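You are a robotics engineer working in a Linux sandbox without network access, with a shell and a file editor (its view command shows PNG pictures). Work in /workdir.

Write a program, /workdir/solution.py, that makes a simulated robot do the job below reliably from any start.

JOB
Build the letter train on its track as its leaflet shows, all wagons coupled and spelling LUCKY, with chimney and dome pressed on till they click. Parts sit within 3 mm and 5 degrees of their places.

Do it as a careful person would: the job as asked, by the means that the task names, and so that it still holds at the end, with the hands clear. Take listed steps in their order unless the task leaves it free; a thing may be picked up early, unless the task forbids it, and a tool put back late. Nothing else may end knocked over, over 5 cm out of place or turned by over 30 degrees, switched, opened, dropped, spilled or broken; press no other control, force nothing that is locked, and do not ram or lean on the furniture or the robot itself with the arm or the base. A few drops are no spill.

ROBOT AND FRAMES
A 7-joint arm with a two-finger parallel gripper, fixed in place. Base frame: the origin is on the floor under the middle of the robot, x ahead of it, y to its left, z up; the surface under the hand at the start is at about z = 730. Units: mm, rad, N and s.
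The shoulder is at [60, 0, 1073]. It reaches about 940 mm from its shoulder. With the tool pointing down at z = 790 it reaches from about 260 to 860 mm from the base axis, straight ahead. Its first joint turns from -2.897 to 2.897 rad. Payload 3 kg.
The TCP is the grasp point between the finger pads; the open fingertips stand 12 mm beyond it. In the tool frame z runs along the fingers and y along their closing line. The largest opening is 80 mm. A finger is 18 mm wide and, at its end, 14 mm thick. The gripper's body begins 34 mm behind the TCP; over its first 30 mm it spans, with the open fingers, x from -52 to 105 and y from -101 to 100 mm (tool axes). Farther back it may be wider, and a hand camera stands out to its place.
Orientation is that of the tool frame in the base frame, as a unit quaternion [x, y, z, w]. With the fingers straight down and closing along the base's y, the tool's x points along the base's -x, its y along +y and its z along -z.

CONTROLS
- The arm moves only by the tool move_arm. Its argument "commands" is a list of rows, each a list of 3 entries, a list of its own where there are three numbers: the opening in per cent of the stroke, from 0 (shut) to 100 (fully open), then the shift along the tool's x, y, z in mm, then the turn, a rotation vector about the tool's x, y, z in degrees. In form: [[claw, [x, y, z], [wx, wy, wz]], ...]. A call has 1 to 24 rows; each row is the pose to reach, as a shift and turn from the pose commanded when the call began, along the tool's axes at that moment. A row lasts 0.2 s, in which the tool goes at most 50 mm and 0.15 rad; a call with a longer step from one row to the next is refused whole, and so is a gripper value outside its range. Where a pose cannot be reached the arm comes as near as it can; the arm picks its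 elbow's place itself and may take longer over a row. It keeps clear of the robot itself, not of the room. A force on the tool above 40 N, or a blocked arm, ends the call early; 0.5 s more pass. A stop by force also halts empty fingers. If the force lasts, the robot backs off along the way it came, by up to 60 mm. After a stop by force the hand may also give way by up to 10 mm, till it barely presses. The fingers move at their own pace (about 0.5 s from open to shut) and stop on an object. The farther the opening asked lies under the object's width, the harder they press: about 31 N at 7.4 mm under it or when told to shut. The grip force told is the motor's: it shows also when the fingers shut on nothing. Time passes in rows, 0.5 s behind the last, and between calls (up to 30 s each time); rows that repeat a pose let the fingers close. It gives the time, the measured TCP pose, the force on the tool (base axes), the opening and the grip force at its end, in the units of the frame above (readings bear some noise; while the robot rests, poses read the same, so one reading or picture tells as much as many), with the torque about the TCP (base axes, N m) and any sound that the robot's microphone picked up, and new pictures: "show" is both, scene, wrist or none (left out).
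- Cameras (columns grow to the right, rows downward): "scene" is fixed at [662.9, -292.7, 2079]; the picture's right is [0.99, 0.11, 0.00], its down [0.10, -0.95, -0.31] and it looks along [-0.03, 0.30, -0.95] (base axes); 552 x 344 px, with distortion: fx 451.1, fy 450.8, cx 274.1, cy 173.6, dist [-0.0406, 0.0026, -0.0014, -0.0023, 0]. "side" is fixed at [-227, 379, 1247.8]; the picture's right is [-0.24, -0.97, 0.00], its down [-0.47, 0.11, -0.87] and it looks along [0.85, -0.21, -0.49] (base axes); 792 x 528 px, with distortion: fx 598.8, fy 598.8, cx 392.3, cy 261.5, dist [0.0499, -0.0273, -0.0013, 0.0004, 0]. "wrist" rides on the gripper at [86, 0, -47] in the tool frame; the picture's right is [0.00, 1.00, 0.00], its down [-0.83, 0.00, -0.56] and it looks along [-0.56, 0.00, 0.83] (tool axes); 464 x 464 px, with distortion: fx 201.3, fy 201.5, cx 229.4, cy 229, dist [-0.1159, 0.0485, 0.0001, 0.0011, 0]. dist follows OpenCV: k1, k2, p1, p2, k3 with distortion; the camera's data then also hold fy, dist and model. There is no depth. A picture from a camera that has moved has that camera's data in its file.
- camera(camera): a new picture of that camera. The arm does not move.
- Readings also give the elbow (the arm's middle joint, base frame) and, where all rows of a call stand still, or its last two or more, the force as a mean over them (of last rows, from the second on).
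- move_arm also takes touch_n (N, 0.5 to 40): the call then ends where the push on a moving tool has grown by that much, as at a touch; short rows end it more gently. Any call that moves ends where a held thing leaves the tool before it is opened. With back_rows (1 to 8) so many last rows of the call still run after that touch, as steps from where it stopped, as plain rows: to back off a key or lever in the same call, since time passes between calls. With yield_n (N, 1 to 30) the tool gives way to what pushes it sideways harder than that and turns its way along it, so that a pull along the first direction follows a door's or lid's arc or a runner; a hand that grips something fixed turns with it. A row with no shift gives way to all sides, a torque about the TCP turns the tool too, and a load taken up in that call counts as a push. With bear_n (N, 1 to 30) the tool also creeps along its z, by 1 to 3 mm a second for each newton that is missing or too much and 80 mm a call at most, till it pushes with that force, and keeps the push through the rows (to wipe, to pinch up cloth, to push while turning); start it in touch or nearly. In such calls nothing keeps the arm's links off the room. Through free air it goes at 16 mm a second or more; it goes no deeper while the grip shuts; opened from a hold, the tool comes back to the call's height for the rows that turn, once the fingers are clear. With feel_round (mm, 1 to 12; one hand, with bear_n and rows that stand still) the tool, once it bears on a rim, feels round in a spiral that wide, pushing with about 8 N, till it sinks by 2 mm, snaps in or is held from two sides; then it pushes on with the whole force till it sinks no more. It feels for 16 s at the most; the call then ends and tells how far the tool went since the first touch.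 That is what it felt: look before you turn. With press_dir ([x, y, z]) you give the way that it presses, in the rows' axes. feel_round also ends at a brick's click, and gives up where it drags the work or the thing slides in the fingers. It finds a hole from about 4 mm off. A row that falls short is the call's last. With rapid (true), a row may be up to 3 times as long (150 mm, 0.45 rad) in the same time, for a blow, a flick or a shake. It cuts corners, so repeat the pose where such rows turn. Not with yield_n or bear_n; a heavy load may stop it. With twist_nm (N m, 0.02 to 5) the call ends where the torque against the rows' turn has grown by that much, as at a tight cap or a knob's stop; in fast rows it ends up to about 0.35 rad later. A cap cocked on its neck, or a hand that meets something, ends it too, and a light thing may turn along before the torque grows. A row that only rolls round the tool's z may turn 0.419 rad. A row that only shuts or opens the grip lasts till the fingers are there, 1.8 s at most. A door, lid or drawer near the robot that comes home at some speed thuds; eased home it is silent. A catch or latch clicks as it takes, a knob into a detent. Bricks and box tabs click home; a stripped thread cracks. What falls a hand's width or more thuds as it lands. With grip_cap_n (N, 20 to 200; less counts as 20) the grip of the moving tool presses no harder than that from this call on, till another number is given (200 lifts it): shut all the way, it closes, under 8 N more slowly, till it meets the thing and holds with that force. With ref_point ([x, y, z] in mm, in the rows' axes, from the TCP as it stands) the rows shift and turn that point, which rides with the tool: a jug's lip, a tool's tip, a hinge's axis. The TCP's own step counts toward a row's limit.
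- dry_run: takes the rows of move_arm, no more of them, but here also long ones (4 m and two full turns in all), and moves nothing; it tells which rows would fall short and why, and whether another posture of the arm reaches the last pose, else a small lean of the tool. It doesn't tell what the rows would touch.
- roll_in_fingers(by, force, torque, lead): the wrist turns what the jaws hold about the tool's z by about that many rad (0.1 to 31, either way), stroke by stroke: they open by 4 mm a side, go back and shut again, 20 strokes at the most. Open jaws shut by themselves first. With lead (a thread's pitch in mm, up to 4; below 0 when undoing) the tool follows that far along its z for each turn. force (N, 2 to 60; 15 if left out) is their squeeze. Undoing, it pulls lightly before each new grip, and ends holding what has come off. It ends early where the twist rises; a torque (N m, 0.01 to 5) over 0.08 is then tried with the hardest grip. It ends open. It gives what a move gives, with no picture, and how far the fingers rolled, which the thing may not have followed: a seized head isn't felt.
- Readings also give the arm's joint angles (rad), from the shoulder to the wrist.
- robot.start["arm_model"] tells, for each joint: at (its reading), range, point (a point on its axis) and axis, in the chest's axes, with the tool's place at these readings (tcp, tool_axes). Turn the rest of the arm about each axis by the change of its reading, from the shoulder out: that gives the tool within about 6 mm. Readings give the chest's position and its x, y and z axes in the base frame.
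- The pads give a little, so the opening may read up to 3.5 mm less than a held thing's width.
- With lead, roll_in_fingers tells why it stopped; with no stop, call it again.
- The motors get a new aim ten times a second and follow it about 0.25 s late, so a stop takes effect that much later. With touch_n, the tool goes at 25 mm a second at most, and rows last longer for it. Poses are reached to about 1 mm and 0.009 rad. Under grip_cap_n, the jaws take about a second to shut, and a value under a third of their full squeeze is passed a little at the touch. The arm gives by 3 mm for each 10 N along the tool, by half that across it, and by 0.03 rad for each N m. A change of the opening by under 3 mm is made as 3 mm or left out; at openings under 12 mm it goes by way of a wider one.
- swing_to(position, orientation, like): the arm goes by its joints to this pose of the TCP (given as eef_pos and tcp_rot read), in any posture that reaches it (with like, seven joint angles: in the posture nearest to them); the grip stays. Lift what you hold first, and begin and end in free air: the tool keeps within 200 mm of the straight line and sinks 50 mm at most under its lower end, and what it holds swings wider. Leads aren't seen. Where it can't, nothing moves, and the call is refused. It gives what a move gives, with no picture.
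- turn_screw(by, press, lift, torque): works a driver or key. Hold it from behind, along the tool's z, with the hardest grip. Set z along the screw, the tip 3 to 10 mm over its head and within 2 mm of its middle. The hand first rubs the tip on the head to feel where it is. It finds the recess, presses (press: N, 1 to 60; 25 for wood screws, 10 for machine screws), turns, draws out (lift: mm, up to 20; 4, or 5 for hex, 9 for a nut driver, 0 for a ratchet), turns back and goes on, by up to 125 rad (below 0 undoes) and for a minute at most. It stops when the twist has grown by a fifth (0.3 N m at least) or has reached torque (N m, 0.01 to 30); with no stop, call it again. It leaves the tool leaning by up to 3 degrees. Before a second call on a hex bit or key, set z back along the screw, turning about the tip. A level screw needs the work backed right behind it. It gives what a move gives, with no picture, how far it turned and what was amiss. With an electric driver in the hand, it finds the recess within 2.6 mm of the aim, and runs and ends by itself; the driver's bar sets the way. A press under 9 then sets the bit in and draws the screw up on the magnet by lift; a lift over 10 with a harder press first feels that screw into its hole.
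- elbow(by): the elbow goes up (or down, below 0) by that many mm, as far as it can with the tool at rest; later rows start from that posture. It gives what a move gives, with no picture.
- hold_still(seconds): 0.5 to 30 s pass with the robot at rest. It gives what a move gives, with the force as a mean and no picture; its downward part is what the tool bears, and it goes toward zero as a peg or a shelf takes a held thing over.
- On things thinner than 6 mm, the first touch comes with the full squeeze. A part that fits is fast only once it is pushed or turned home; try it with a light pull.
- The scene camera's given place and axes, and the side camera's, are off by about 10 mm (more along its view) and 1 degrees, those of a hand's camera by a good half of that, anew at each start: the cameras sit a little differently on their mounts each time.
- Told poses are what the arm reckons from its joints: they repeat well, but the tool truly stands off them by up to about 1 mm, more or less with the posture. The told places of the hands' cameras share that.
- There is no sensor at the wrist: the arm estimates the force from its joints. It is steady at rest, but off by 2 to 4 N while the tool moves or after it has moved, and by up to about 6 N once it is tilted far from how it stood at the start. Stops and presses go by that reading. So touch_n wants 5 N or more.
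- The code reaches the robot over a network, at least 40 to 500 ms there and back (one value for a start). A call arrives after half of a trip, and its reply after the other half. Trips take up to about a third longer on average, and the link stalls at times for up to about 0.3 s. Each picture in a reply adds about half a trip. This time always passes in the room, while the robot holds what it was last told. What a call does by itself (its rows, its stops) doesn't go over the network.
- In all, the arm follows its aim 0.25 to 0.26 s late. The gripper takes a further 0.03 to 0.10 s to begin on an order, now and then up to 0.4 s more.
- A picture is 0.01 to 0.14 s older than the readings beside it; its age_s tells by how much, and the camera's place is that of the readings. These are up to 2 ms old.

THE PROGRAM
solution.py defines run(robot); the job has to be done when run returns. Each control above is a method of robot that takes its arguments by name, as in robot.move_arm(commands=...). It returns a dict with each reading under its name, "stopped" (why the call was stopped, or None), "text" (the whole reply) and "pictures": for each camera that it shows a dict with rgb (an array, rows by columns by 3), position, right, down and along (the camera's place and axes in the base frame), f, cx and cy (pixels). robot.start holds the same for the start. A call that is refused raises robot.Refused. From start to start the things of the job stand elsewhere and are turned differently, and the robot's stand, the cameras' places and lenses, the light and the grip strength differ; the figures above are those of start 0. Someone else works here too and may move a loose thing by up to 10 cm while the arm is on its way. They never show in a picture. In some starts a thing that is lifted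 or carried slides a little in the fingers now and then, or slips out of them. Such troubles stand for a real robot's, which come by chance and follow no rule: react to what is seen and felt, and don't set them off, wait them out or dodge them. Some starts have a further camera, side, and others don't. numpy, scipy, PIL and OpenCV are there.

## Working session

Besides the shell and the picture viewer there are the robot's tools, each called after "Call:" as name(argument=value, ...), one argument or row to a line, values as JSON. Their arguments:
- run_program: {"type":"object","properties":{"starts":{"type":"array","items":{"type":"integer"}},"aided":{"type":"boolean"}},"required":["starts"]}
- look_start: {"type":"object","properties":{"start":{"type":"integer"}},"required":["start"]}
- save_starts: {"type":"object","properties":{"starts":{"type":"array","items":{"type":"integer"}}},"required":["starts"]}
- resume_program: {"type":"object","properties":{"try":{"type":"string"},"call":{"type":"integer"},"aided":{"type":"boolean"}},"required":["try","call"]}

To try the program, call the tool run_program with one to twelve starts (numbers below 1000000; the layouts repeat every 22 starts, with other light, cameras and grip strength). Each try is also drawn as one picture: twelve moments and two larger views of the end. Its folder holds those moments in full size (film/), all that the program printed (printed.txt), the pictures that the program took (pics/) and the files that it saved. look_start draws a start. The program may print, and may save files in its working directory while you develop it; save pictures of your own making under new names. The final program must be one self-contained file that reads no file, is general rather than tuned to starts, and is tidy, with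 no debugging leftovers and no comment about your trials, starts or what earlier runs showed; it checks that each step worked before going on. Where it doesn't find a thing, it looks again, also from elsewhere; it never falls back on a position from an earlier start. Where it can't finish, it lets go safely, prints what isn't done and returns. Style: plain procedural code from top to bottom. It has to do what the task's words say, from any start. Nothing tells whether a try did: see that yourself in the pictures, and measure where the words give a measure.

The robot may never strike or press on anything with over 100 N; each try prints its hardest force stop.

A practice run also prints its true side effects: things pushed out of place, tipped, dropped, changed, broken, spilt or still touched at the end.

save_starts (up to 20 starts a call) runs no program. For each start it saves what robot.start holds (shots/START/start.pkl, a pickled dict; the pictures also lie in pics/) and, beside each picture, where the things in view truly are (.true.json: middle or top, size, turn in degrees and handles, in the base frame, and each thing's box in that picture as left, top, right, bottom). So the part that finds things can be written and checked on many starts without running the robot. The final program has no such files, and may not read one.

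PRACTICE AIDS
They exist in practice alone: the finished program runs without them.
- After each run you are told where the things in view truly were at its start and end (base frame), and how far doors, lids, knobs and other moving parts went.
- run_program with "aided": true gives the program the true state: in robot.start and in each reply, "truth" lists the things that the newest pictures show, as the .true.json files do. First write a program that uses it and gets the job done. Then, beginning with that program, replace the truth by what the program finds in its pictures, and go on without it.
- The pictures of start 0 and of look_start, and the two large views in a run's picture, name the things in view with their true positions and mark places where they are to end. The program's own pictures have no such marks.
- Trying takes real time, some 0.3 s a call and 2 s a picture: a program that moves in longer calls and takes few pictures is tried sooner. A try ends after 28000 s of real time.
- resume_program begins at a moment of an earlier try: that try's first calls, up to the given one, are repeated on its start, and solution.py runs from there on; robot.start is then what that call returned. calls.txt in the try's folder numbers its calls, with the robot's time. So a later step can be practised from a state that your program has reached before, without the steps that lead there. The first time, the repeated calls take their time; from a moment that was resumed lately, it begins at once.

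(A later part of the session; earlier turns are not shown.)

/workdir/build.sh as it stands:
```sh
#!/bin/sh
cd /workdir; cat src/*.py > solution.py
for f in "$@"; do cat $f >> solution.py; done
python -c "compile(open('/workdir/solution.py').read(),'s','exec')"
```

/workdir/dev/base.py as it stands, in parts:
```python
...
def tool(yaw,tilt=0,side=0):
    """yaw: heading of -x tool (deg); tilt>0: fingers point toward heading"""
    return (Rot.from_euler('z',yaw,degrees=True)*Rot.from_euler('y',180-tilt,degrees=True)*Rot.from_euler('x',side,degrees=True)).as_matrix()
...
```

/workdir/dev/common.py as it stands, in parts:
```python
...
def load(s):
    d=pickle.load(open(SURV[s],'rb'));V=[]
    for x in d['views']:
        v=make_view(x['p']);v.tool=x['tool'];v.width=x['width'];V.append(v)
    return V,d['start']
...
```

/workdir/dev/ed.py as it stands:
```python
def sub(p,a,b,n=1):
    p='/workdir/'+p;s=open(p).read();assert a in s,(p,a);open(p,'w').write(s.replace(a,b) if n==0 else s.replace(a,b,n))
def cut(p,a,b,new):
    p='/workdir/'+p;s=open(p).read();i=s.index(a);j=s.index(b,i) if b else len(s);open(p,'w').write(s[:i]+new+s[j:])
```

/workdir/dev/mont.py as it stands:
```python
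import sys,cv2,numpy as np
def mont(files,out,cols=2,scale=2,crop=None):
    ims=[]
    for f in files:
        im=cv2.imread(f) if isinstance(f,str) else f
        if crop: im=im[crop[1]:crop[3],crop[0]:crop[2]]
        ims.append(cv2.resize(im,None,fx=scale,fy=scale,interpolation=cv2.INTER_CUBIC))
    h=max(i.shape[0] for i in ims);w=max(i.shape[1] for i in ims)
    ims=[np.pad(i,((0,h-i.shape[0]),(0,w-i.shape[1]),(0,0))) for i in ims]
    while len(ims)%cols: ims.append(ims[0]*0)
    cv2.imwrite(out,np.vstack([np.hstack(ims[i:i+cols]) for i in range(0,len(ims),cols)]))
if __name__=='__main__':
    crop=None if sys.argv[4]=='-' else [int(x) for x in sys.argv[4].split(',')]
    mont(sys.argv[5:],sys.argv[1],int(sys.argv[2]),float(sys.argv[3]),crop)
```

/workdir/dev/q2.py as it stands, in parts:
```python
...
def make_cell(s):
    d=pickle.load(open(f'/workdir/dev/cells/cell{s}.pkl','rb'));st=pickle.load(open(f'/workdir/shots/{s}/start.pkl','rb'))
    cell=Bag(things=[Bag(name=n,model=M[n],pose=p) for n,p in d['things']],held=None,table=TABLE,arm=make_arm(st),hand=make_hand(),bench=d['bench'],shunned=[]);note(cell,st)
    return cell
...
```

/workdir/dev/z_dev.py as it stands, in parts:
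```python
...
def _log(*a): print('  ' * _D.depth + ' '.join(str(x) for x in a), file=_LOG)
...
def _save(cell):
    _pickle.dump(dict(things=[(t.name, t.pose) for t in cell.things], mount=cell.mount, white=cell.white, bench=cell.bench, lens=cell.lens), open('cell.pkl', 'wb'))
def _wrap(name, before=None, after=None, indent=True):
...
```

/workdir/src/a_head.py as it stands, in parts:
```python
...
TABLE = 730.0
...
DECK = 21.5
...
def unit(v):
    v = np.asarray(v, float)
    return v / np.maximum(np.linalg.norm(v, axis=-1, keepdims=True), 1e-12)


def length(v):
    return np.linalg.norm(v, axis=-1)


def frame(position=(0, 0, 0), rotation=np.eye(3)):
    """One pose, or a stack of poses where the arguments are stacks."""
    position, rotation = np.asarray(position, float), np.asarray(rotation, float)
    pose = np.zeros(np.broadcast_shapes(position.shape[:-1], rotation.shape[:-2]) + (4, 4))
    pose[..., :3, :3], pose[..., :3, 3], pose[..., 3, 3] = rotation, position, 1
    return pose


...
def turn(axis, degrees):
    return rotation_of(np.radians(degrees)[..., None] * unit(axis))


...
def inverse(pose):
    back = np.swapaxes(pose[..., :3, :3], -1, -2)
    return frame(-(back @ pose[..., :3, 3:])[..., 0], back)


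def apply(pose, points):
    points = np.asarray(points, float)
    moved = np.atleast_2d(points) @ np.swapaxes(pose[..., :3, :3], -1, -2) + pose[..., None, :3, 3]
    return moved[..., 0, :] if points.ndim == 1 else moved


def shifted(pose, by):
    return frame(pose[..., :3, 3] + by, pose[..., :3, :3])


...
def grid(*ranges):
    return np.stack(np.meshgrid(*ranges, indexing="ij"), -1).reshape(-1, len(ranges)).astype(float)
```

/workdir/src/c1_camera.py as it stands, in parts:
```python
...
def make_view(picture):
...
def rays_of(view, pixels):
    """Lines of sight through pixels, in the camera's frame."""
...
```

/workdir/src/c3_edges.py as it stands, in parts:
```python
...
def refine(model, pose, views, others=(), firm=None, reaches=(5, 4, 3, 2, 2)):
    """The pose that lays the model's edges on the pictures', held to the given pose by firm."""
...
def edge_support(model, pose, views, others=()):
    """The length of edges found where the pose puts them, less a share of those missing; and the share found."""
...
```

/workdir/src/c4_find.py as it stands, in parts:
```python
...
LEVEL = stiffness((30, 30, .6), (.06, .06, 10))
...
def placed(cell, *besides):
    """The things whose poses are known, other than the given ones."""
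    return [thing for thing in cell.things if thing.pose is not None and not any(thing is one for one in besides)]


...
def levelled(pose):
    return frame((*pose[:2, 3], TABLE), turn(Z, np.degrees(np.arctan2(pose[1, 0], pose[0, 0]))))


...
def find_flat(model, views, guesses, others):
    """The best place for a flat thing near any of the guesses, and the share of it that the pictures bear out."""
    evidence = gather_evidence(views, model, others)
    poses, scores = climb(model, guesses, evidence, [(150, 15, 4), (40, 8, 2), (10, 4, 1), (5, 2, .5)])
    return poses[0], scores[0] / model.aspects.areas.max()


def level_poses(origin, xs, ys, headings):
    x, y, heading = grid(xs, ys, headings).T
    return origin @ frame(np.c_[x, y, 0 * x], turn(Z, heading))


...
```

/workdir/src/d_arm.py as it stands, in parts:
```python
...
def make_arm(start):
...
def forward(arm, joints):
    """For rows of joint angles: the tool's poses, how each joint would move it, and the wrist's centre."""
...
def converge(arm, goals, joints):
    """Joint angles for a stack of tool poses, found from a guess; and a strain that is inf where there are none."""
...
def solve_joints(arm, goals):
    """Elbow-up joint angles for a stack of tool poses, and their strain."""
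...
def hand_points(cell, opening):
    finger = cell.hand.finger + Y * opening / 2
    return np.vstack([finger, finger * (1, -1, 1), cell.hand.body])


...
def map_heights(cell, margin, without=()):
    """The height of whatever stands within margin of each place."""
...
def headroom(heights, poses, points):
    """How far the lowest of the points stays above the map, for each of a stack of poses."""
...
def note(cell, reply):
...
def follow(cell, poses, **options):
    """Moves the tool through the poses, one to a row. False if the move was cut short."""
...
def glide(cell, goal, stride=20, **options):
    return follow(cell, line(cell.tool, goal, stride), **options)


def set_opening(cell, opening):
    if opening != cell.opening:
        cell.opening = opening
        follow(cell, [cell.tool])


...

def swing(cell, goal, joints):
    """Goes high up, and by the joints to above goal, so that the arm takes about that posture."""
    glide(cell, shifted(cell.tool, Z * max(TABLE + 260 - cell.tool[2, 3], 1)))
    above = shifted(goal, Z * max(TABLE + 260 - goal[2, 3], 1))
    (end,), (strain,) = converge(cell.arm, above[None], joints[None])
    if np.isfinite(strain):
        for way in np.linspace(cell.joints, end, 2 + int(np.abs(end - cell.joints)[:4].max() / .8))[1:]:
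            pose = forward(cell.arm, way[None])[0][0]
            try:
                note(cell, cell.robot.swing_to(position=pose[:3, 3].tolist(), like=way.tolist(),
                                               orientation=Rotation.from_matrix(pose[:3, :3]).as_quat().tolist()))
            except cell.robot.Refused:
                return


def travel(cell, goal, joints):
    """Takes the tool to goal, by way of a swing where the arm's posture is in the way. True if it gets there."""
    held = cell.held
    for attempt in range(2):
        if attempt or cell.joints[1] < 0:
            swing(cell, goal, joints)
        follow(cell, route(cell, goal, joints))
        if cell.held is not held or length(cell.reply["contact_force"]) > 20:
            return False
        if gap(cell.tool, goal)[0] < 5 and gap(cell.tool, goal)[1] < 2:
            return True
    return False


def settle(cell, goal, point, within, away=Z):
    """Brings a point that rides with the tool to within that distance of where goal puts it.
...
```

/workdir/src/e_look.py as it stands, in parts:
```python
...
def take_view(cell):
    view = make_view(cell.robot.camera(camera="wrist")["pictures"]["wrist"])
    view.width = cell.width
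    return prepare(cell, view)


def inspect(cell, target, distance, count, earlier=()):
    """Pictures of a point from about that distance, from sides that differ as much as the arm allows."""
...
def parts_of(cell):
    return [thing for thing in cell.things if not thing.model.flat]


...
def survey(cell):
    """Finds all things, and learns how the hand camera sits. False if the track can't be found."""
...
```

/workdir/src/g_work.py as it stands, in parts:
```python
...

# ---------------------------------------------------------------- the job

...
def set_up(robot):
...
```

View /workdir/runs/018_start17/film.png

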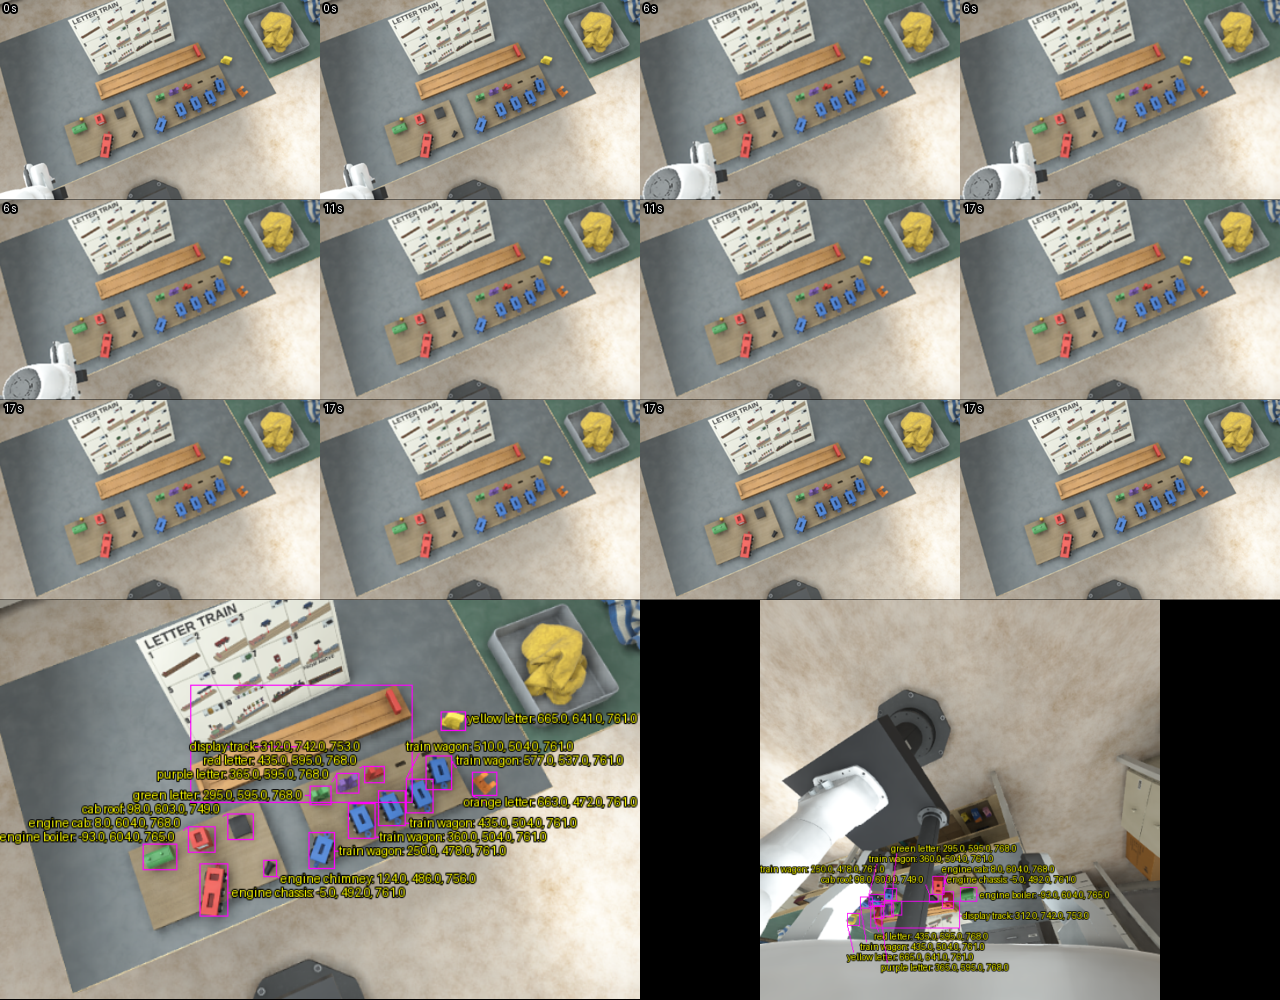

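```bash
cd /workdir && python - <<'E'
import sys,glob;sys.path.insert(0,'dev')
from mont import mont
import cv2
fs=[glob.glob(f'shots/{s}/pics/*side.png')[0] for s in (17,7,8,9)]
ims=[cv2.imread(f) for f in fs];ims=[cv2.resize(i,(600,int(600*i.shape[0]/i.shape[1]))) for i in ims]
mont(ims,'/tmp/v.png',2,1)
E
ls runs/018_start17 runs/018_start17/pics
```

```text
runs/018_start17:
calls.txt
film
film.png
log.txt
pics
printed.txt
shots.pkl
solution.py

runs/018_start17/pics:
000_scene.json
000_scene.png
000_side.json
000_side.png
000_wrist.json
000_wrist.png
```

View /tmp/v.png

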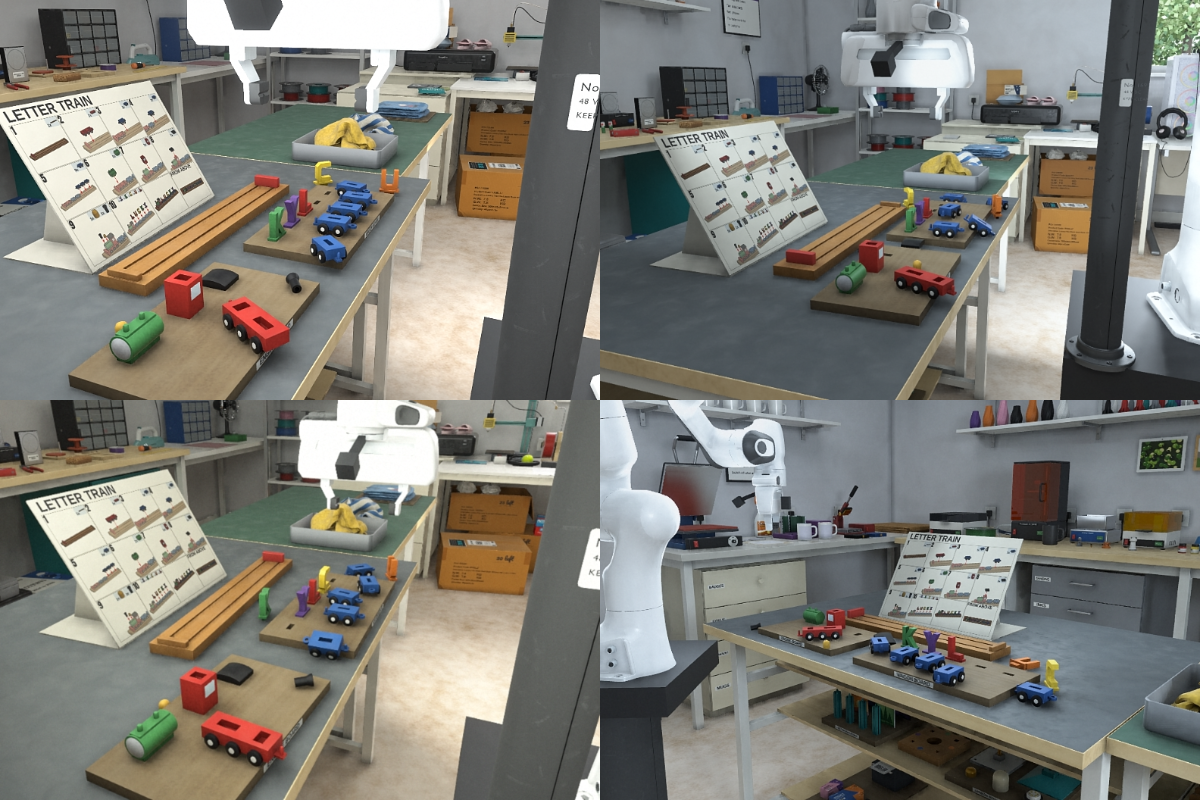

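```bash
cd /workdir && cat > dev/d1.py <<'E'
from common import *
def ray(s,u,v):
    st=pickle.load(open(f'/workdir/shots/{s}/start.pkl','rb'));w=make_view(st['pictures']['side']);k=w.size[0]/600
    return w.pose[:3,3],w.pose[:3,:3]@rays_of(w,np.array([u*k,v*k],float))
o,r=ray(7,501,354);print('base',o+r*(745-o[2])/r[2])
for s,pts in ((7,[(492,200),(531,200),(505,10),(545,10)]),(17,[(525,200),(547,10),(500,390),(575,390)]),(8,[(525,200),(560,10),(490,390),(575,390)])):
    for p in pts:
        o,r=ray(s,*p);print(s,p,[(o+r*(x-o[0])/r[0]).round().tolist() for x in (-120,-60,0)])
for s in (7,17,21,1):
    st=pickle.load(open(f'/workdir/shots/{s}/start.pkl','rb'));print(s,st['elbow'],st['eef_pos'])
ims=[]
for s in (3,20,19,2,12,14):
    im=cv2.imread(glob.glob(f'/workdir/shots/{s}/pics/*side.png')[0]);ims.append(cv2.resize(im,(400,int(400*im.shape[0]/im.shape[1]))))
mont(ims,'/tmp/v.png',3,1)
E
python dev/d1.py
```

```text
base [-160.92  169.47  745.  ]
7 (492, 200) [[-120.0, 196.0, 951.0], [-60.0, 195.0, 938.0], [0.0, 194.0, 924.0]]
7 (531, 200) [[-120.0, 148.0, 955.0], [-60.0, 143.0, 942.0], [0.0, 138.0, 929.0]]
7 (505, 10) [[-120.0, 201.0, 1198.0], [-60.0, 201.0, 1204.0], [0.0, 200.0, 1210.0]]
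7 (545, 10) [[-120.0, 155.0, 1196.0], [-60.0, 151.0, 1202.0], [0.0, 147.0, 1207.0]]
17 (525, 200) [[-120.0, 191.0, 1003.0], [-60.0, 190.0, 984.0], [0.0, 189.0, 964.0]]
17 (547, 10) [[-120.0, 196.0, 1140.0], [-60.0, 195.0, 1139.0], [0.0, 195.0, 1139.0]]
17 (500, 390) [[-120.0, 188.0, 828.0], [-60.0, 187.0, 784.0], [0.0, 186.0, 740.0]]
17 (575, 390) [[-120.0, 133.0, 847.0], [-60.0, 125.0, 805.0], [0.0, 116.0, 763.0]]
8 (525, 200) [[-120.0, 191.0, 1048.0], [-60.0, 185.0, 1025.0], [0.0, 180.0, 1002.0]]
8 (560, 10) [[-120.0, 193.0, 1170.0], [-60.0, 188.0, 1168.0], [0.0, 183.0, 1166.0]]
8 (490, 390) [[-120.0, 189.0, 877.0], [-60.0, 184.0, 824.0], [0.0, 178.0, 772.0]]
8 (575, 390) [[-120.0, 132.0, 898.0], [-60.0, 116.0, 850.0], [0.0, 101.0, 801.0]]
7 [25.0, 33.9, 1396.0] [-118.9, 470.3, 1062.1]
17 [-103.0, -118.0, 1330.0] [-140.6, 358.4, 1084.5]
21 [45.9, -41.1, 1396.9] [153.7, 376.6, 999.7]
1 [30.0, -71.0, 1389.9] [102.4, 386.3, 1067.8]
```

View /tmp/v.png

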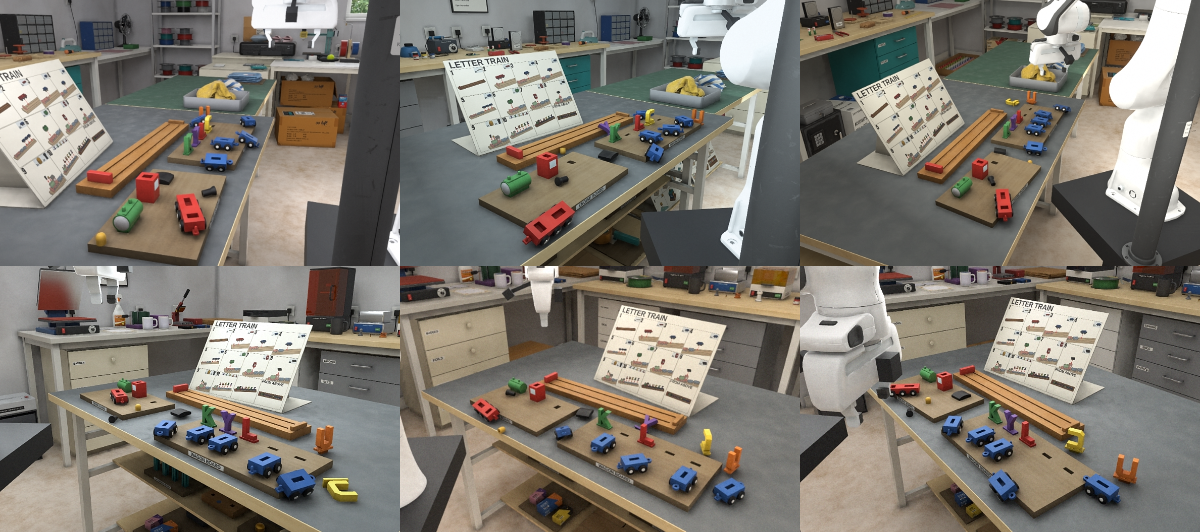

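```bash
cd /workdir && cat > dev/d1.py <<'E'
from common import *
st=pickle.load(open('/workdir/shots/17/start.pkl','rb'));arm=make_arm(st);w=make_view(st['pictures']['wrist'])
t0=frame(st['eef_pos'],Rotation.from_quat(st['tcp_rot']).as_matrix());lens=inverse(t0)@w.told
t=forward(arm,np.array([[1.83,-1.11,1.05,2.4,.89,1.54,1.33]]))[0][0]@lens
for p in ((197,255),(90,225),(144,135),(25,210)):
    r=t[:3,:3]@rays_of(w,np.array(p,float));print(p,t[:3,3]+r*(745-t[2,3])/r[2])
print(np.round(arm.points),np.round(arm.axes,2))
ims=[cv2.imread(glob.glob(f'/workdir/shots/{s}/pics/*wrist.png')[0]) for s in (17,7)]
mont(ims,'/tmp/v.png',2,1)
E
python dev/d1.py
```

```text
(197, 255) [-163.73  174.98  745.  ]
(90, 225) [ 24.62 -17.86 745.  ]
(144, 135) [-222.17 -116.5   745.  ]
(25, 210) [ 134.66 -117.3   745.  ]
[[  60.   -0. 1073.]
 [  60.   -0. 1073.]
 [ -67. -184. 1296.]
 [-103. -118. 1330.]
 [-143.  271. 1291.]
 [-143.  271. 1291.]
 [-141.  359. 1184.]] [[ 0.    0.    1.  ]
 [-0.82  0.57  0.  ]
 [-0.4  -0.58  0.71]
 [-0.81 -0.14 -0.58]
 [ 0.02  0.96 -0.27]
 [-1.    0.03  0.  ]
 [-0.   -0.   -1.  ]]
```

View /tmp/v.png

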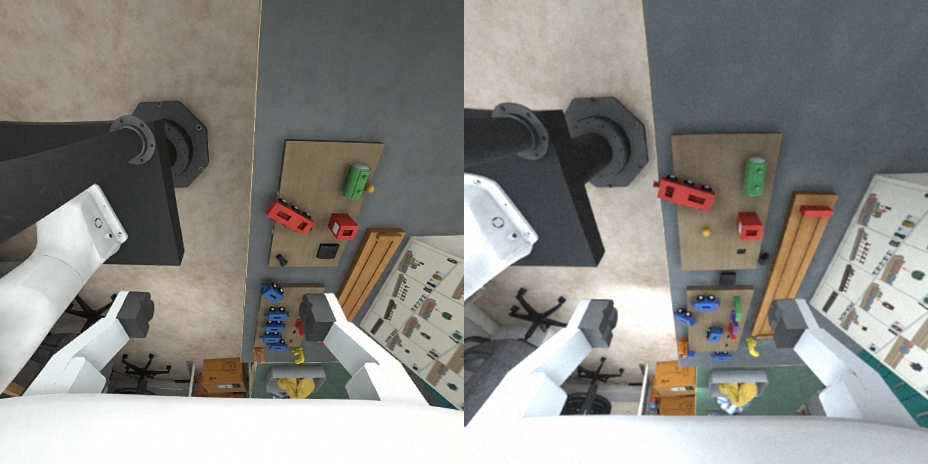

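Call:
save_starts(
  starts=[39,61,83,29,51,30],
)

```text
shots/39: start.pkl, pics/000_scene.true.json, pics/000_wrist.true.json, pics/000_side.true.json
shots/61: start.pkl, pics/000_scene.true.json, pics/000_wrist.true.json, pics/000_side.true.json
shots/83: start.pkl, pics/000_scene.true.json, pics/000_wrist.true.json, pics/000_side.true.json
shots/29: start.pkl, pics/000_scene.true.json, pics/000_wrist.true.json, pics/000_side.true.json
shots/51: start.pkl, pics/000_scene.true.json, pics/000_wrist.true.json, pics/000_side.true.json
shots/30: start.pkl, pics/000_scene.true.json, pics/000_wrist.true.json, pics/000_side.true.json
```

```bash
cd /workdir && python - <<'E'
import pickle,numpy as np
for s in (17,39,61,83,7,29,51,8,30):
    st=pickle.load(open(f'/workdir/shots/{s}/start.pkl','rb'));print(s,np.round(st['eef_pos']),np.round(st['joint angles'],1),{k:np.round(v['position']).astype(int).tolist() for k,v in st['pictures'].items() if k!='wrist'})
import json,glob
for s in (17,39,61):
    j=json.load(open(glob.glob(f'/workdir/shots/{s}/pics/*scene.true.json')[0]));j=j if isinstance(j,list) else j.get('things',j);print([ (t.get('centre') or t.get('middle')) for t in j][:4])
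E
```

```text
17 [-141.  358. 1084.] [ 1.  -0.8  0.9  2.4  0.6  1.3  1.5] {'scene': [184, 343, 1813], 'side': [-546, 196, 1142]}
39 [ 115.  462. 1024.] [ 1.3 -0.2  0.1  2.4  0.   0.9  1.4] {'scene': [209, 405, 1775], 'side': [-826, 108, 1173]}
61 [ 423.  248. 1004.] [ 0.6 -0.2  0.   2.5  0.   0.9  0.6] {'scene': [214, 330, 1761], 'side': [-760, 146, 1414]}
83 [437. 211. 977.] [ 0.5 -0.2  0.   2.6  0.   0.8  0.5] {'scene': [199, 211, 1731], 'side': [-459, 105, 1107]}
7 [-119.  470. 1062.] [ 1.4 -0.1  0.5  2.2  0.1  1.   1.9] {'scene': [376, 315, 1774], 'side': [-890, 208, 1121]}
29 [ 401.  278. 1007.] [ 0.7 -0.2  0.   2.5  0.   0.9  0.7] {'scene': [303, 317, 1779], 'side': [-442, 160, 1249]}
51 [ 199.  461. 1036.] [ 1.3 -0.2  0.   2.3  0.   1.   1.3] {'scene': [394, 940, 2100], 'side': [-858, 190, 1238]}
8 [ 237.  405. 1022.] [ 1.1 -0.3  0.   2.5  0.   0.9  1.2] {'scene': [597, 420, 1758], 'side': [-470, 221, 1182]}
30 [ 417.  373. 1007.] [ 0.8 -0.   0.   2.3  0.   0.9  0.8] {'scene': [549, 365, 1763], 'side': [953, -49, 1147]}
[[312.0, 742.0, 753.0], [-5.0, 492.0, 761.0], [-93.0, 604.0, 765.0], [8.0, 604.0, 768.0]]
[[312.0, 742.0, 753.0], [-5.0, 492.0, 761.0], [-93.0, 604.0, 765.0], [8.0, 604.0, 768.0]]
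[[312.0, 742.0, 753.0], [-5.0, 492.0, 761.0], [-93.0, 604.0, 765.0], [8.0, 604.0, 768.0]]
```

```bash
cd /workdir && cat > dev/x1.py <<'E'
def _run(robot):
    cell = set_up(robot)
    for q in ([.3, .1, 0, 1.6, 0, 1.4, .3], [.3, .1, 0, 1.6, 1.57, 1.6, .3], [.3, .1, 0, 1.6, -1.57, 1.6, .3]):
      for q7 in (-2.4, -.8, .8) if q[4] else (.3,):
        q = q[:6] + [q7]; pose = forward(cell.arm, np.array(q)[None])[0][0]
        look = (pose @ cell.lens); d = unit(np.array((-100, 200, 1400)) - look[:3, 3]) @ look[:3, 2]
        _log(q, d)
        if d > .4 or not q[4]:
            try: note(cell, robot.swing_to(position=pose[:3, 3].tolist(), orientation=Rotation.from_matrix(pose[:3, :3]).as_quat().tolist(), like=q)); take_view(cell)
            except robot.Refused as e: _log('refused')
E
./build.sh dev/z_dev.py dev/x1.py
```

```text
(no output)
```

Call:
run_program(
  starts=[61],
)

```text
start 61: the program ran to its end; ended at 9 s after 4 calls; force stops 0; side effects: none; picture: runs/020_start61/film.png
truly, at the start (base frame, mm): display track middle [312.0, 742.0, 753.0], turned 180.0 degrees; engine chassis middle [-5.0, 492.0, 761.0], turned 61.0 degrees; engine boiler middle [-93.0, 604.0, 765.0], turned 0.0 degrees; engine cab middle [8.0, 604.0, 768.0], turned 0.0 degrees; cab roof middle [98.0, 603.0, 749.0], turned 0.0 degrees; train wagon middle [250.0, 478.0, 761.0], turned -133.0 degrees; red letter middle [435.0, 595.0, 768.0], turned 0.0 degrees; train wagon middle [360.0, 504.0, 761.0], turned 90.0 degrees; orange letter middle [663.0, 472.0, 761.0], turned -76.0 degrees; train wagon middle [435.0, 504.0, 761.0], turned 90.0 degrees; yellow letter middle [665.0, 641.0, 761.0], turned -42.0 degrees; train wagon middle [510.0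, 504.0, 761.0], turned 90.0 degrees; green letter middle [295.0, 595.0, 768.0], turned 0.0 degrees; train wagon middle [577.0, 537.0, 761.0], turned 80.0 degrees; purple letter middle [365.0, 595.0, 768.0], turned 0.0 degrees; engine chimney middle [124.0, 486.0, 756.0], turned -143.0 degrees
truly, at the end (base frame, mm): display track middle [312.0, 742.0, 753.0], turned 180.0 degrees; engine chassis middle [-5.0, 492.0, 761.0], turned 61.0 degrees; engine boiler middle [-93.0, 604.0, 765.0], turned 0.0 degrees; engine cab middle [8.0, 604.0, 768.0], turned 0.0 degrees; cab roof middle [98.0, 603.0, 749.0], turned 0.0 degrees; train wagon middle [250.0, 478.0, 761.0], turned -133.0 degrees; red letter middle [435.0, 595.0, 768.0], turned 0.0 degrees; train wagon middle [360.0, 504.0, 761.0], turned 90.0 degrees; orange letter middle [663.0, 472.0, 761.0], turned -76.0 degrees; train wagon middle [435.0, 504.0, 761.0], turned 90.0 degrees; yellow letter middle [665.0, 641.0, 761.0], turned -42.0 degrees; train wagon middle [510.0, 504.0, 761.0], turned 90.0 degrees; green letter middle [295.0, 595.0, 768.0], turned 0.0 degrees; train wagon middle [577.0, 537.0, 761.0], turned 80.0 degrees; purple letter middle [365.0, 595.0, 768.0], turned 0.0 degrees; engine chimney middle [124.0, 486.0, 756.0], turned -143.0 degrees
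```

```bash
cd /workdir && grep -v swing_to runs/019_start61/log.txt; python dev/mont.py /tmp/v.png 3 1 - $(ls runs/019_start61/pics/*wrist.png | tail -n +3)
```

```text
grep: runs/019_start61/log.txt: No such file or directory
ls: cannot access 'runs/019_start61/pics/*wrist.png': No such file or directory
Traceback (most recent call last):
  File "/workdir/dev/mont.py", line 14, in <module>
    mont(sys.argv[5:],sys.argv[1],int(sys.argv[2]),float(sys.argv[3]),crop)
    ~~~~^^^^^^^^^^^^^^^^^^^^^^^^^^^^^^^^^^^^^^^^^^^^^^^^^^^^^^^^^^^^^^^^^^^
  File "/workdir/dev/mont.py", line 8, in mont
    h=max(i.shape[0] for i in ims);w=max(i.shape[1] for i in ims)
ValueError: max() iterable argument is empty
```

View /tmp/v.png

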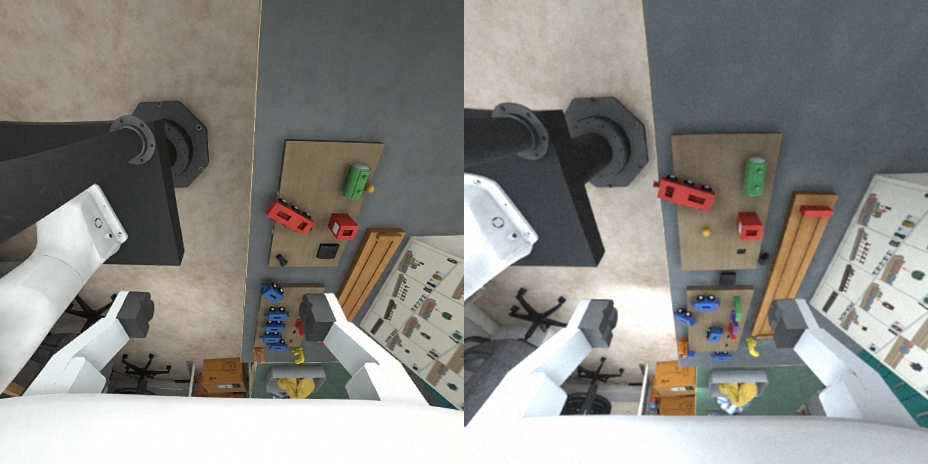

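```bash
cd /workdir && python dev/mont.py /tmp/v.png 2 1 - $(ls runs/020_start61/pics/*wrist.png | tail -n 1) $(ls runs/020_start61/pics/*wrist.png | tail -n 2 | head -1); grep -v swing_to runs/020_start61/log.txt; ls runs/020_start61/pics/*wrist.png
```

```text
[0.3, 0.1, 0, 1.6, 0, 1.4, 0.3] -0.7572190798859424
[0.3, 0.1, 0, 1.6, 1.57, 1.6, -2.4] 0.5031094762594621
[0.3, 0.1, 0, 1.6, 1.57, 1.6, -0.8] -0.2741246728043064
[0.3, 0.1, 0, 1.6, 1.57, 1.6, 0.8] -0.15902781899108037
[0.3, 0.1, 0, 1.6, -1.57, 1.6, -2.4] 0.06158893058782336
[0.3, 0.1, 0, 1.6, -1.57, 1.6, -0.8] -0.6653517969411865
[0.3, 0.1, 0, 1.6, -1.57, 1.6, 0.8] -0.77925235705733
END t9 real 8 cpu 2
runs/020_start61/pics/000_wrist.png
runs/020_start61/pics/002_wrist.png
runs/020_start61/pics/005_wrist.png
```

View /tmp/v.png

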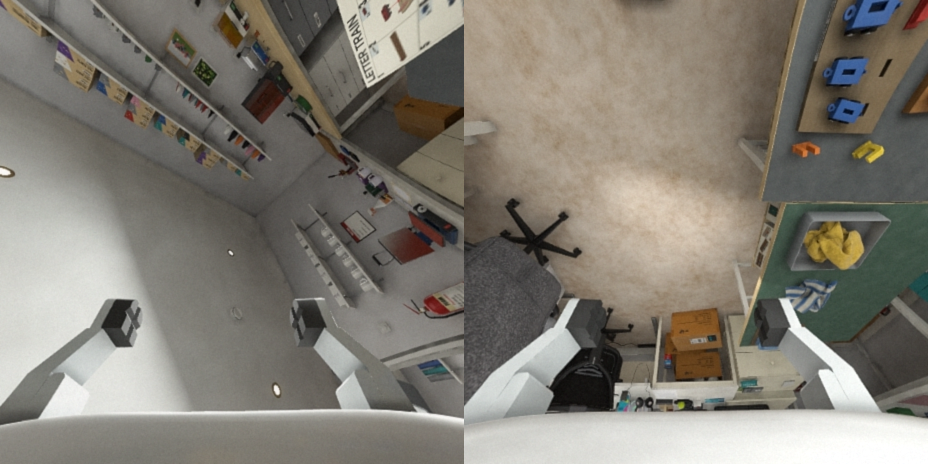

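```bash
cd /workdir && python - <<'E'
import sys;sys.path.insert(0,'/workdir/dev')
from ed import *
cut('src/d_arm.py','def swing','def travel','''def turn_joints(cell, joints):
    """Takes the arm to these joint angles, in short swings. False if the robot finds no way."""
    for way in np.linspace(cell.joints, joints, 2 + int(np.abs(joints - cell.joints)[:4].max() / .8))[1:]:
        pose = forward(cell.arm, way[None])[0][0]
        try:
            note(cell, cell.robot.swing_to(position=pose[:3, 3].tolist(), like=way.tolist(),
                                           orientation=Rotation.from_matrix(pose[:3, :3]).as_quat().tolist()))
        except cell.robot.Refused:
            return False
    return True


def swing(cell, goal, joints):
    """Goes high up, and by the joints to above goal, so that the arm takes about that posture.

    If the forearm is caught behind the post on the robot's stand, it is raised and brought round on the inside.
    """
    glide(cell, shifted(cell.tool, Z * max(TABLE + 260 - cell.tool[2, 3], 1)))
    above = shifted(goal, Z * max(TABLE + 260 - goal[2, 3], 1))
    (end,), (strain,) = converge(cell.arm, above[None], joints[None])
    if np.isfinite(strain) and not turn_joints(cell, end) and cell.joints[1] < -.3 and not cell.held:
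        raised = np.r_[cell.joints[:3], 1.1, cell.joints[4:]]
        for way in (raised, np.r_[.6, -.6, 0, 1.3, 0, end[5:]], np.r_[.6, end[1:]], end):
            turn_joints(cell, way)


''')
E
cat > dev/x1.py <<'E'
_wrap('turn_joints', None, lambda r, m, c, q: _log('turn', r, q, c.joints, c.tool[:3, 3]), 0)
def _run(robot):
    cell = set_up(robot)
    survey(cell); _save(cell)
E
./build.sh dev/z_dev.py dev/x1.py
```

```text
(no output)
```

Call:
run_program(
  starts=[17],
)

```text
start 17: the program ran to its end; ended at 84 s after 53 calls; force stops 0; side effects: none; picture: runs/021_start17/film.png
truly, at the start (base frame, mm): display track middle [312.0, 742.0, 753.0], turned 180.0 degrees; engine chassis middle [-5.0, 492.0, 761.0], turned 61.0 degrees; engine boiler middle [-93.0, 604.0, 765.0], turned 0.0 degrees; engine cab middle [8.0, 604.0, 768.0], turned 0.0 degrees; cab roof middle [98.0, 603.0, 749.0], turned 0.0 degrees; train wagon middle [250.0, 478.0, 761.0], turned -133.0 degrees; red letter middle [435.0, 595.0, 768.0], turned 0.0 degrees; train wagon middle [360.0, 504.0, 761.0], turned 90.0 degrees; orange letter middle [663.0, 472.0, 761.0], turned -76.0 degrees; train wagon middle [435.0, 504.0, 761.0], turned 90.0 degrees; yellow letter middle [665.0, 641.0, 761.0], turned -42.0 degrees; train wagon middle [510.0, 504.0, 761.0], turned 90.0 degrees; green letter middle [295.0, 595.0, 768.0], turned 0.0 degrees; train wagon middle [577.0, 537.0, 761.0], turned 80.0 degrees; purple letter middle [365.0, 595.0, 768.0], turned 0.0 degrees; engine chimney middle [124.0, 486.0, 756.0], turned -143.0 degrees
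truly, at the end (base frame, mm): display track middle [312.0, 742.0, 753.0], turned 180.0 degrees; engine chassis middle [-5.0, 492.0, 761.0], turned 61.0 degrees; engine boiler middle [-93.0, 604.0, 765.0], turned 0.0 degrees; engine cab middle [8.0, 604.0, 768.0], turned 0.0 degrees; cab roof middle [98.0, 603.0, 749.0], turned 0.0 degrees; train wagon middle [250.0, 478.0, 761.0], turned -133.0 degrees; red letter middle [435.0, 595.0, 768.0], turned 0.0 degrees; train wagon middle [360.0, 504.0, 761.0], turned 90.0 degrees; orange letter middle [663.0, 472.0, 761.0], turned -76.0 degrees; train wagon middle [435.0, 504.0, 761.0], turned 90.0 degrees; yellow letter middle [665.0, 641.0, 761.0], turned -42.0 degrees; train wagon middle [510.0, 504.0, 761.0], turned 90.0 degrees; green letter middle [295.0, 595.0, 768.0], turned 0.0 degrees; train wagon middle [577.0, 537.0, 761.0], turned 80.0 degrees; purple letter middle [365.0, 595.0, 768.0], turned 0.0 degrees; engine chimney middle [124.0, 486.0, 756.0], turned -143.0 degrees
```

```bash
cd /workdir && grep -v "swing_to\|refit" runs/021_start17/log.txt | cut -c1-200 | head -24
```

```text
  turn False [ 2.03  0.26 -0.    1.95 -0.04  0.92  1.27] [ 0.97 -0.79  0.95  2.43  0.64  1.3   1.55] [-140.7  358.6 1085.4]
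  turn False [ 0.97 -0.79  0.95  1.1   0.64  1.3   1.55] [ 0.97 -0.79  0.95  2.43  0.64  1.3   1.55] [-140.7  358.6 1085.4]
  turn False [ 0.6  -0.6   0.    1.3   0.    0.92  1.27] [ 0.97 -0.79  0.95  2.43  0.64  1.3   1.55] [-140.7  358.6 1085.4]
  turn False [ 0.6   0.26 -0.    1.95 -0.04  0.92  1.27] [ 0.97 -0.79  0.95  2.43  0.64  1.3   1.55] [-140.7  358.6 1085.4]
  turn False [ 2.03  0.26 -0.    1.95 -0.04  0.92  1.27] [ 0.97 -0.79  0.95  2.43  0.64  1.3   1.55] [-140.7  358.6 1085.4]
  travel True [0.4 0.2] q [ 2.03  0.38 -0.    2.   -0.05  0.75  1.28] now [ 0.05 -1.4   1.58  1.89  1.39  1.47  0.53]
  turn False [ 1.79  0.23  0.    1.99  0.04  0.91 -1.12] [ 0.64 -0.79  0.97  1.9   0.86  1.34 -0.01] [-215.2  468.5 1297.1]
  turn False [ 0.64 -0.79  0.97  1.1   0.86  1.34 -0.01] [ 0.64 -0.79  0.97  1.9   0.86  1.34 -0.01] [-215.2  468.5 1297.1]
  turn False [ 0.6  -0.6   0.    1.3   0.    0.91 -1.12] [ 0.64 -0.79  0.97  1.9   0.86  1.34 -0.01] [-215.2  468.5 1297.1]
  turn False [ 0.6   0.23  0.    1.99  0.04  0.91 -1.12] [ 0.64 -0.79  0.97  1.9   0.86  1.34 -0.01] [-215.2  468.5 1297.1]
  turn False [ 1.79  0.23  0.    1.99  0.04  0.91 -1.12] [ 0.64 -0.79  0.97  1.9   0.86  1.34 -0.01] [-215.2  468.5 1297.1]
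  #16 t16 move_arm z1300.1 F[-3.1  0.4 -1.2] w80.1  out of reach, approached as far as the arm can: row 1 (row 1: the arm would meet the robot's body; short by 36.0 mm and 0.105 rad)
  turn False [ 1.79  0.23  0.    1.99  0.04  0.91 -1.12] [ 0.62 -0.8   0.97  1.89  0.87  1.36 -0.03] [-211.8  470.  1301. ]
  turn True [ 0.62 -0.8   0.97  1.1   0.87  1.36 -0.03] [ 0.62 -0.79  0.97  1.09  0.86  1.36 -0.02] [-440.7  302.4 1577.2]
  turn True [ 0.6  -0.6   0.    1.3   0.    0.91 -1.12] [ 0.59 -0.6   0.    1.3   0.    0.9  -1.12] [ 295.3  160.4 1807.9]
  turn True [ 0.6   0.23  0.    1.99  0.04  0.91 -1.12] [ 0.56  0.23  0.05  2.    0.02  0.9  -1.11] [551.5 341.9 989.5]
  turn True [ 1.79  0.23  0.    1.99  0.04  0.91 -1.12] [ 1.74  0.23  0.05  1.99  0.02  0.9  -1.11] [-71.6 584.8 990.4]
  search chassis m1017 p0.96 s1.02 e0.98 (array([ -4., 492., 761.]), array([-0.,  0.,  1.]))
  search cab m472 p0.99 s0.72 e1.05 (array([  9., 604., 768.]), array([-0.,  0.,  1.]))
  search L m269 p0.98 s0.66 e0.81 (array([435., 595., 768.]), array([0., 0., 1.]))
  search boiler m388 p0.94 s0.64 e0.77 (array([-93., 604., 765.]), array([-0., -0.,  1.]))
  search K m328 p0.98 s0.63 e0.79 (array([295., 595., 768.]), array([ 0., -0.,  1.]))
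  search wagon m655 p0.96 s1.02 e0.90 (array([510., 504., 760.]), array([-0.,  0.,  1.]))
  search wagon m609 p0.94 s0.96 e0.83 (array([435., 504., 760.]), array([-0.,  0.,  1.]))
```

```bash
cd /workdir && cp runs/021_start17/cell.pkl dev/cells/cell17.pkl
python - <<'E'
import sys;sys.path.insert(0,'/workdir/dev')
from ed import *
sub('src/d_arm.py','''        raised = np.r_''','''        pivot = frame(cell.arm.shoulder)
        follow(cell, pivot @ frame(rotation=turn(Z, np.arange(3, 22, 3))) @ inverse(pivot) @ cell.tool)
        raised = np.r_''')
s=open('/workdir/src/g_work.py').read();i=s.index('# ---------------------------------------------------------------- the job')
open('/workdir/src/g_work.py','w').write(s[:i]);open('/workdir/src/i_job.py','w').write(s[i:])
open('/workdir/src/h_track.py','w').write('''# ---------------------------------------------------------------- moving the track

# Faces to push on: the middle of the top edge, the way of the push, the height of the floor, the opening.
TRACK_FACES = (((-235.3, 0, 44.9), -X, DECK + 8, 28), ((271.8, 0, DECK), -X, 4, 56), ((0, 45, DECK), -Y, 4, 80),
               ((257, 0, 32.7), X, DECK, 28), ((-271.8, 0, DECK), X, 4, 56), ((0, -45, DECK), Y, 4, 80))


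def find_track(cell, track):
    """Finds the track anew, about where it is thought to be. False if the pictures don't bear it out."""
    set_opening(cell, 80)
    views = [view for x in (-220, 220) for view in inspect(cell, apply(track.pose, (x, 0, DECK)), 190, 2)]
    riders = [(part, inverse(track.pose) @ part.pose) for part in parts_of(cell) if part.seated]
    others = [thing for thing in placed(cell, track) if not thing.seated]
    guesses = level_poses(levelled(track.pose), np.arange(-120, 121, 15), np.arange(-60, 61, 15), np.arange(-12, 13, 4))
    poses = track.pose, find_flat(track.model, views, guesses, others)[0]
    fits = []
    for pose in poses:
        pose = refine(track.model, pose, views, others, LEVEL, (10, 8, 6, 4, 3, 2, 2))
        fits.append((edge_support(track.model, pose, views, others), pose))
    (_, share), pose = max(fits, key=lambda fit: fit[0])
    if share > .3:
        track.pose = pose
        for part, offset in riders:
            part.pose = pose @ offset
    return share > .3


def push_track(cell, track, shift):
    """Pushes the track along one of its own axes with the sides of the fingertips, and finds it again."""
    way, stroke = unit(shift), track.pose[:3, :3] @ shift
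    riders = [track] + [part for part in parts_of(cell) if part.seated]
    everything, fixed = map_heights(cell, 3), map_heights(cell, 5, riders)
    leans, spins = grid(np.arange(-45, 46, 7.5), (0, 180)).T
    rotations = turn(np.cross(Z, way), leans) @ np.c_[way, np.cross(way, Z), -Z] @ turn(Z, spins)
    options = []
    for edge, face_way, floor, opening in TRACK_FACES:
        for lean, rotation in zip(leans, rotations) if face_way @ way > .9 else ():
            finger = cell.hand.finger * (1, 0, 1) @ rotation.T
            height = floor + 2.5 - finger[:, 2].min()
            lead = (finger[finger[:, 2] + height < edge[2] + 3] @ way).max()
            start = track.pose @ frame(np.array(edge) * (1, 1, 0) + Z * height - way * (lead + 6), rotation)
            tools = shifted(start, np.linspace(0, 1, 6)[:, None] * (stroke + 6 * unit(stroke)))
            joints, strain = solve_joints(cell.arm, tools)
            points = hand_points(cell, opening)
            if min(*headroom(everything, tools[:1], points), *headroom(fixed, tools, points)) > 1.5:
                options.append((strain.max() + abs(lean) / 15 + (lean > 0), tools[0], tools[-1], joints[0], opening))
    cost, start, end, joints, opening = min(options, key=lambda option: option[0], default=[np.inf] * 5)
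    if not np.isfinite(cost) or not travel(cell, shifted(start, Z * 30), joints):
        return False
    set_opening(cell, opening)
    settle(cell, shifted(start, Z * 18), 0 * Z, .7)
    if glide(cell, start, 3, touch_n=7):
        glide(cell, shifted(start, 10 * unit(stroke)), 1)
        glide(cell, end, 3, touch_n=16)
        moved = unit(stroke) * max((cell.tool - start)[:3, 3] @ unit(stroke) - 7, 0)
        for thing in riders:
            thing.pose = shifted(thing.pose, moved)
        glide(cell, shifted(cell.tool, -7 * unit(stroke)), 3)
    glide(cell, shifted(cell.tool, Z * 40), 8)
    return find_track(cell, track)


def needed_shift(cell, track):
    """The least shift of the track, in its own frame, that brings the whole train well within the arm's reach."""
    shifts = grid(np.arange(-240, 241, 10), np.arange(-40, 41, 5), [0])
    poses = track.pose @ frame(shifts)
    ends = apply(poses, [(-200, 0, 0), (212, 0, 0)])
    beyond = np.maximum(length((ends - cell.arm.shoulder)[..., :2]) - 800, 0)
    costs = beyond.sum(1) + np.abs(shifts) @ (.1, .6, 0) + 25 * (shifts != 0).sum(1)
    furniture = map_heights(cell, 10, [track] + parts_of(cell))
    costs[(headroom(furniture, poses, track.model.probes.points) < -5) & shifts.any(1)] = np.inf
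    return shifts[costs.argmin()]


def in_the_way(cell, track, shift):
    """The loose parts that the track would meet."""
    low, high = track.model.low + np.minimum(shift, 0) - 10, track.model.high + np.maximum(shift, 0) + 10
    loose = [part for part in parts_of(cell) if part.pose is not None and not part.seated]
    outlines = [apply(inverse(track.pose) @ part.pose, part.model.probes.points) for part in loose]
    return [part for part, points in zip(loose, outlines) if ((points > low) & (points < high))[:, :2].all(1).any()]


def move_track(cell, track, goal, within):
    """Pushes the track till its middle is about at goal, after clearing its way. False if it isn't there."""
    for _ in range(4):
        miss = apply(inverse(track.pose), goal) * (1, 1, 0)
        if length(miss) < within:
            return True
        shift = miss * (np.abs(miss) == np.abs(miss).max())
        for part in in_the_way(cell, track, shift):
            put_aside(cell, part)
        push_track(cell, track, shift)
    return False


''')
E
cat > dev/d1.py <<'E'
from q2 import *
for s in range(22):
    cell=make_cell(s);T=cell.things[0]
    for t in cell.things:t.seated=False
    sh=needed_shift(cell,T)
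    if sh.any(): print(s,sh,[p.name for p in in_the_way(cell,T,sh)])
E
python dev/d1.py
```

```text
3 [-70.   0.   0.] []
5 [-100.    0.    0.] []
8 [240.   0.   0.] []
11 [-180.    0.    0.] []
13 [-140.    0.    0.] ['Y', 'chimney']
16 [  0. -40.   0.] ['L']
17 [160.   0.   0.] []
```

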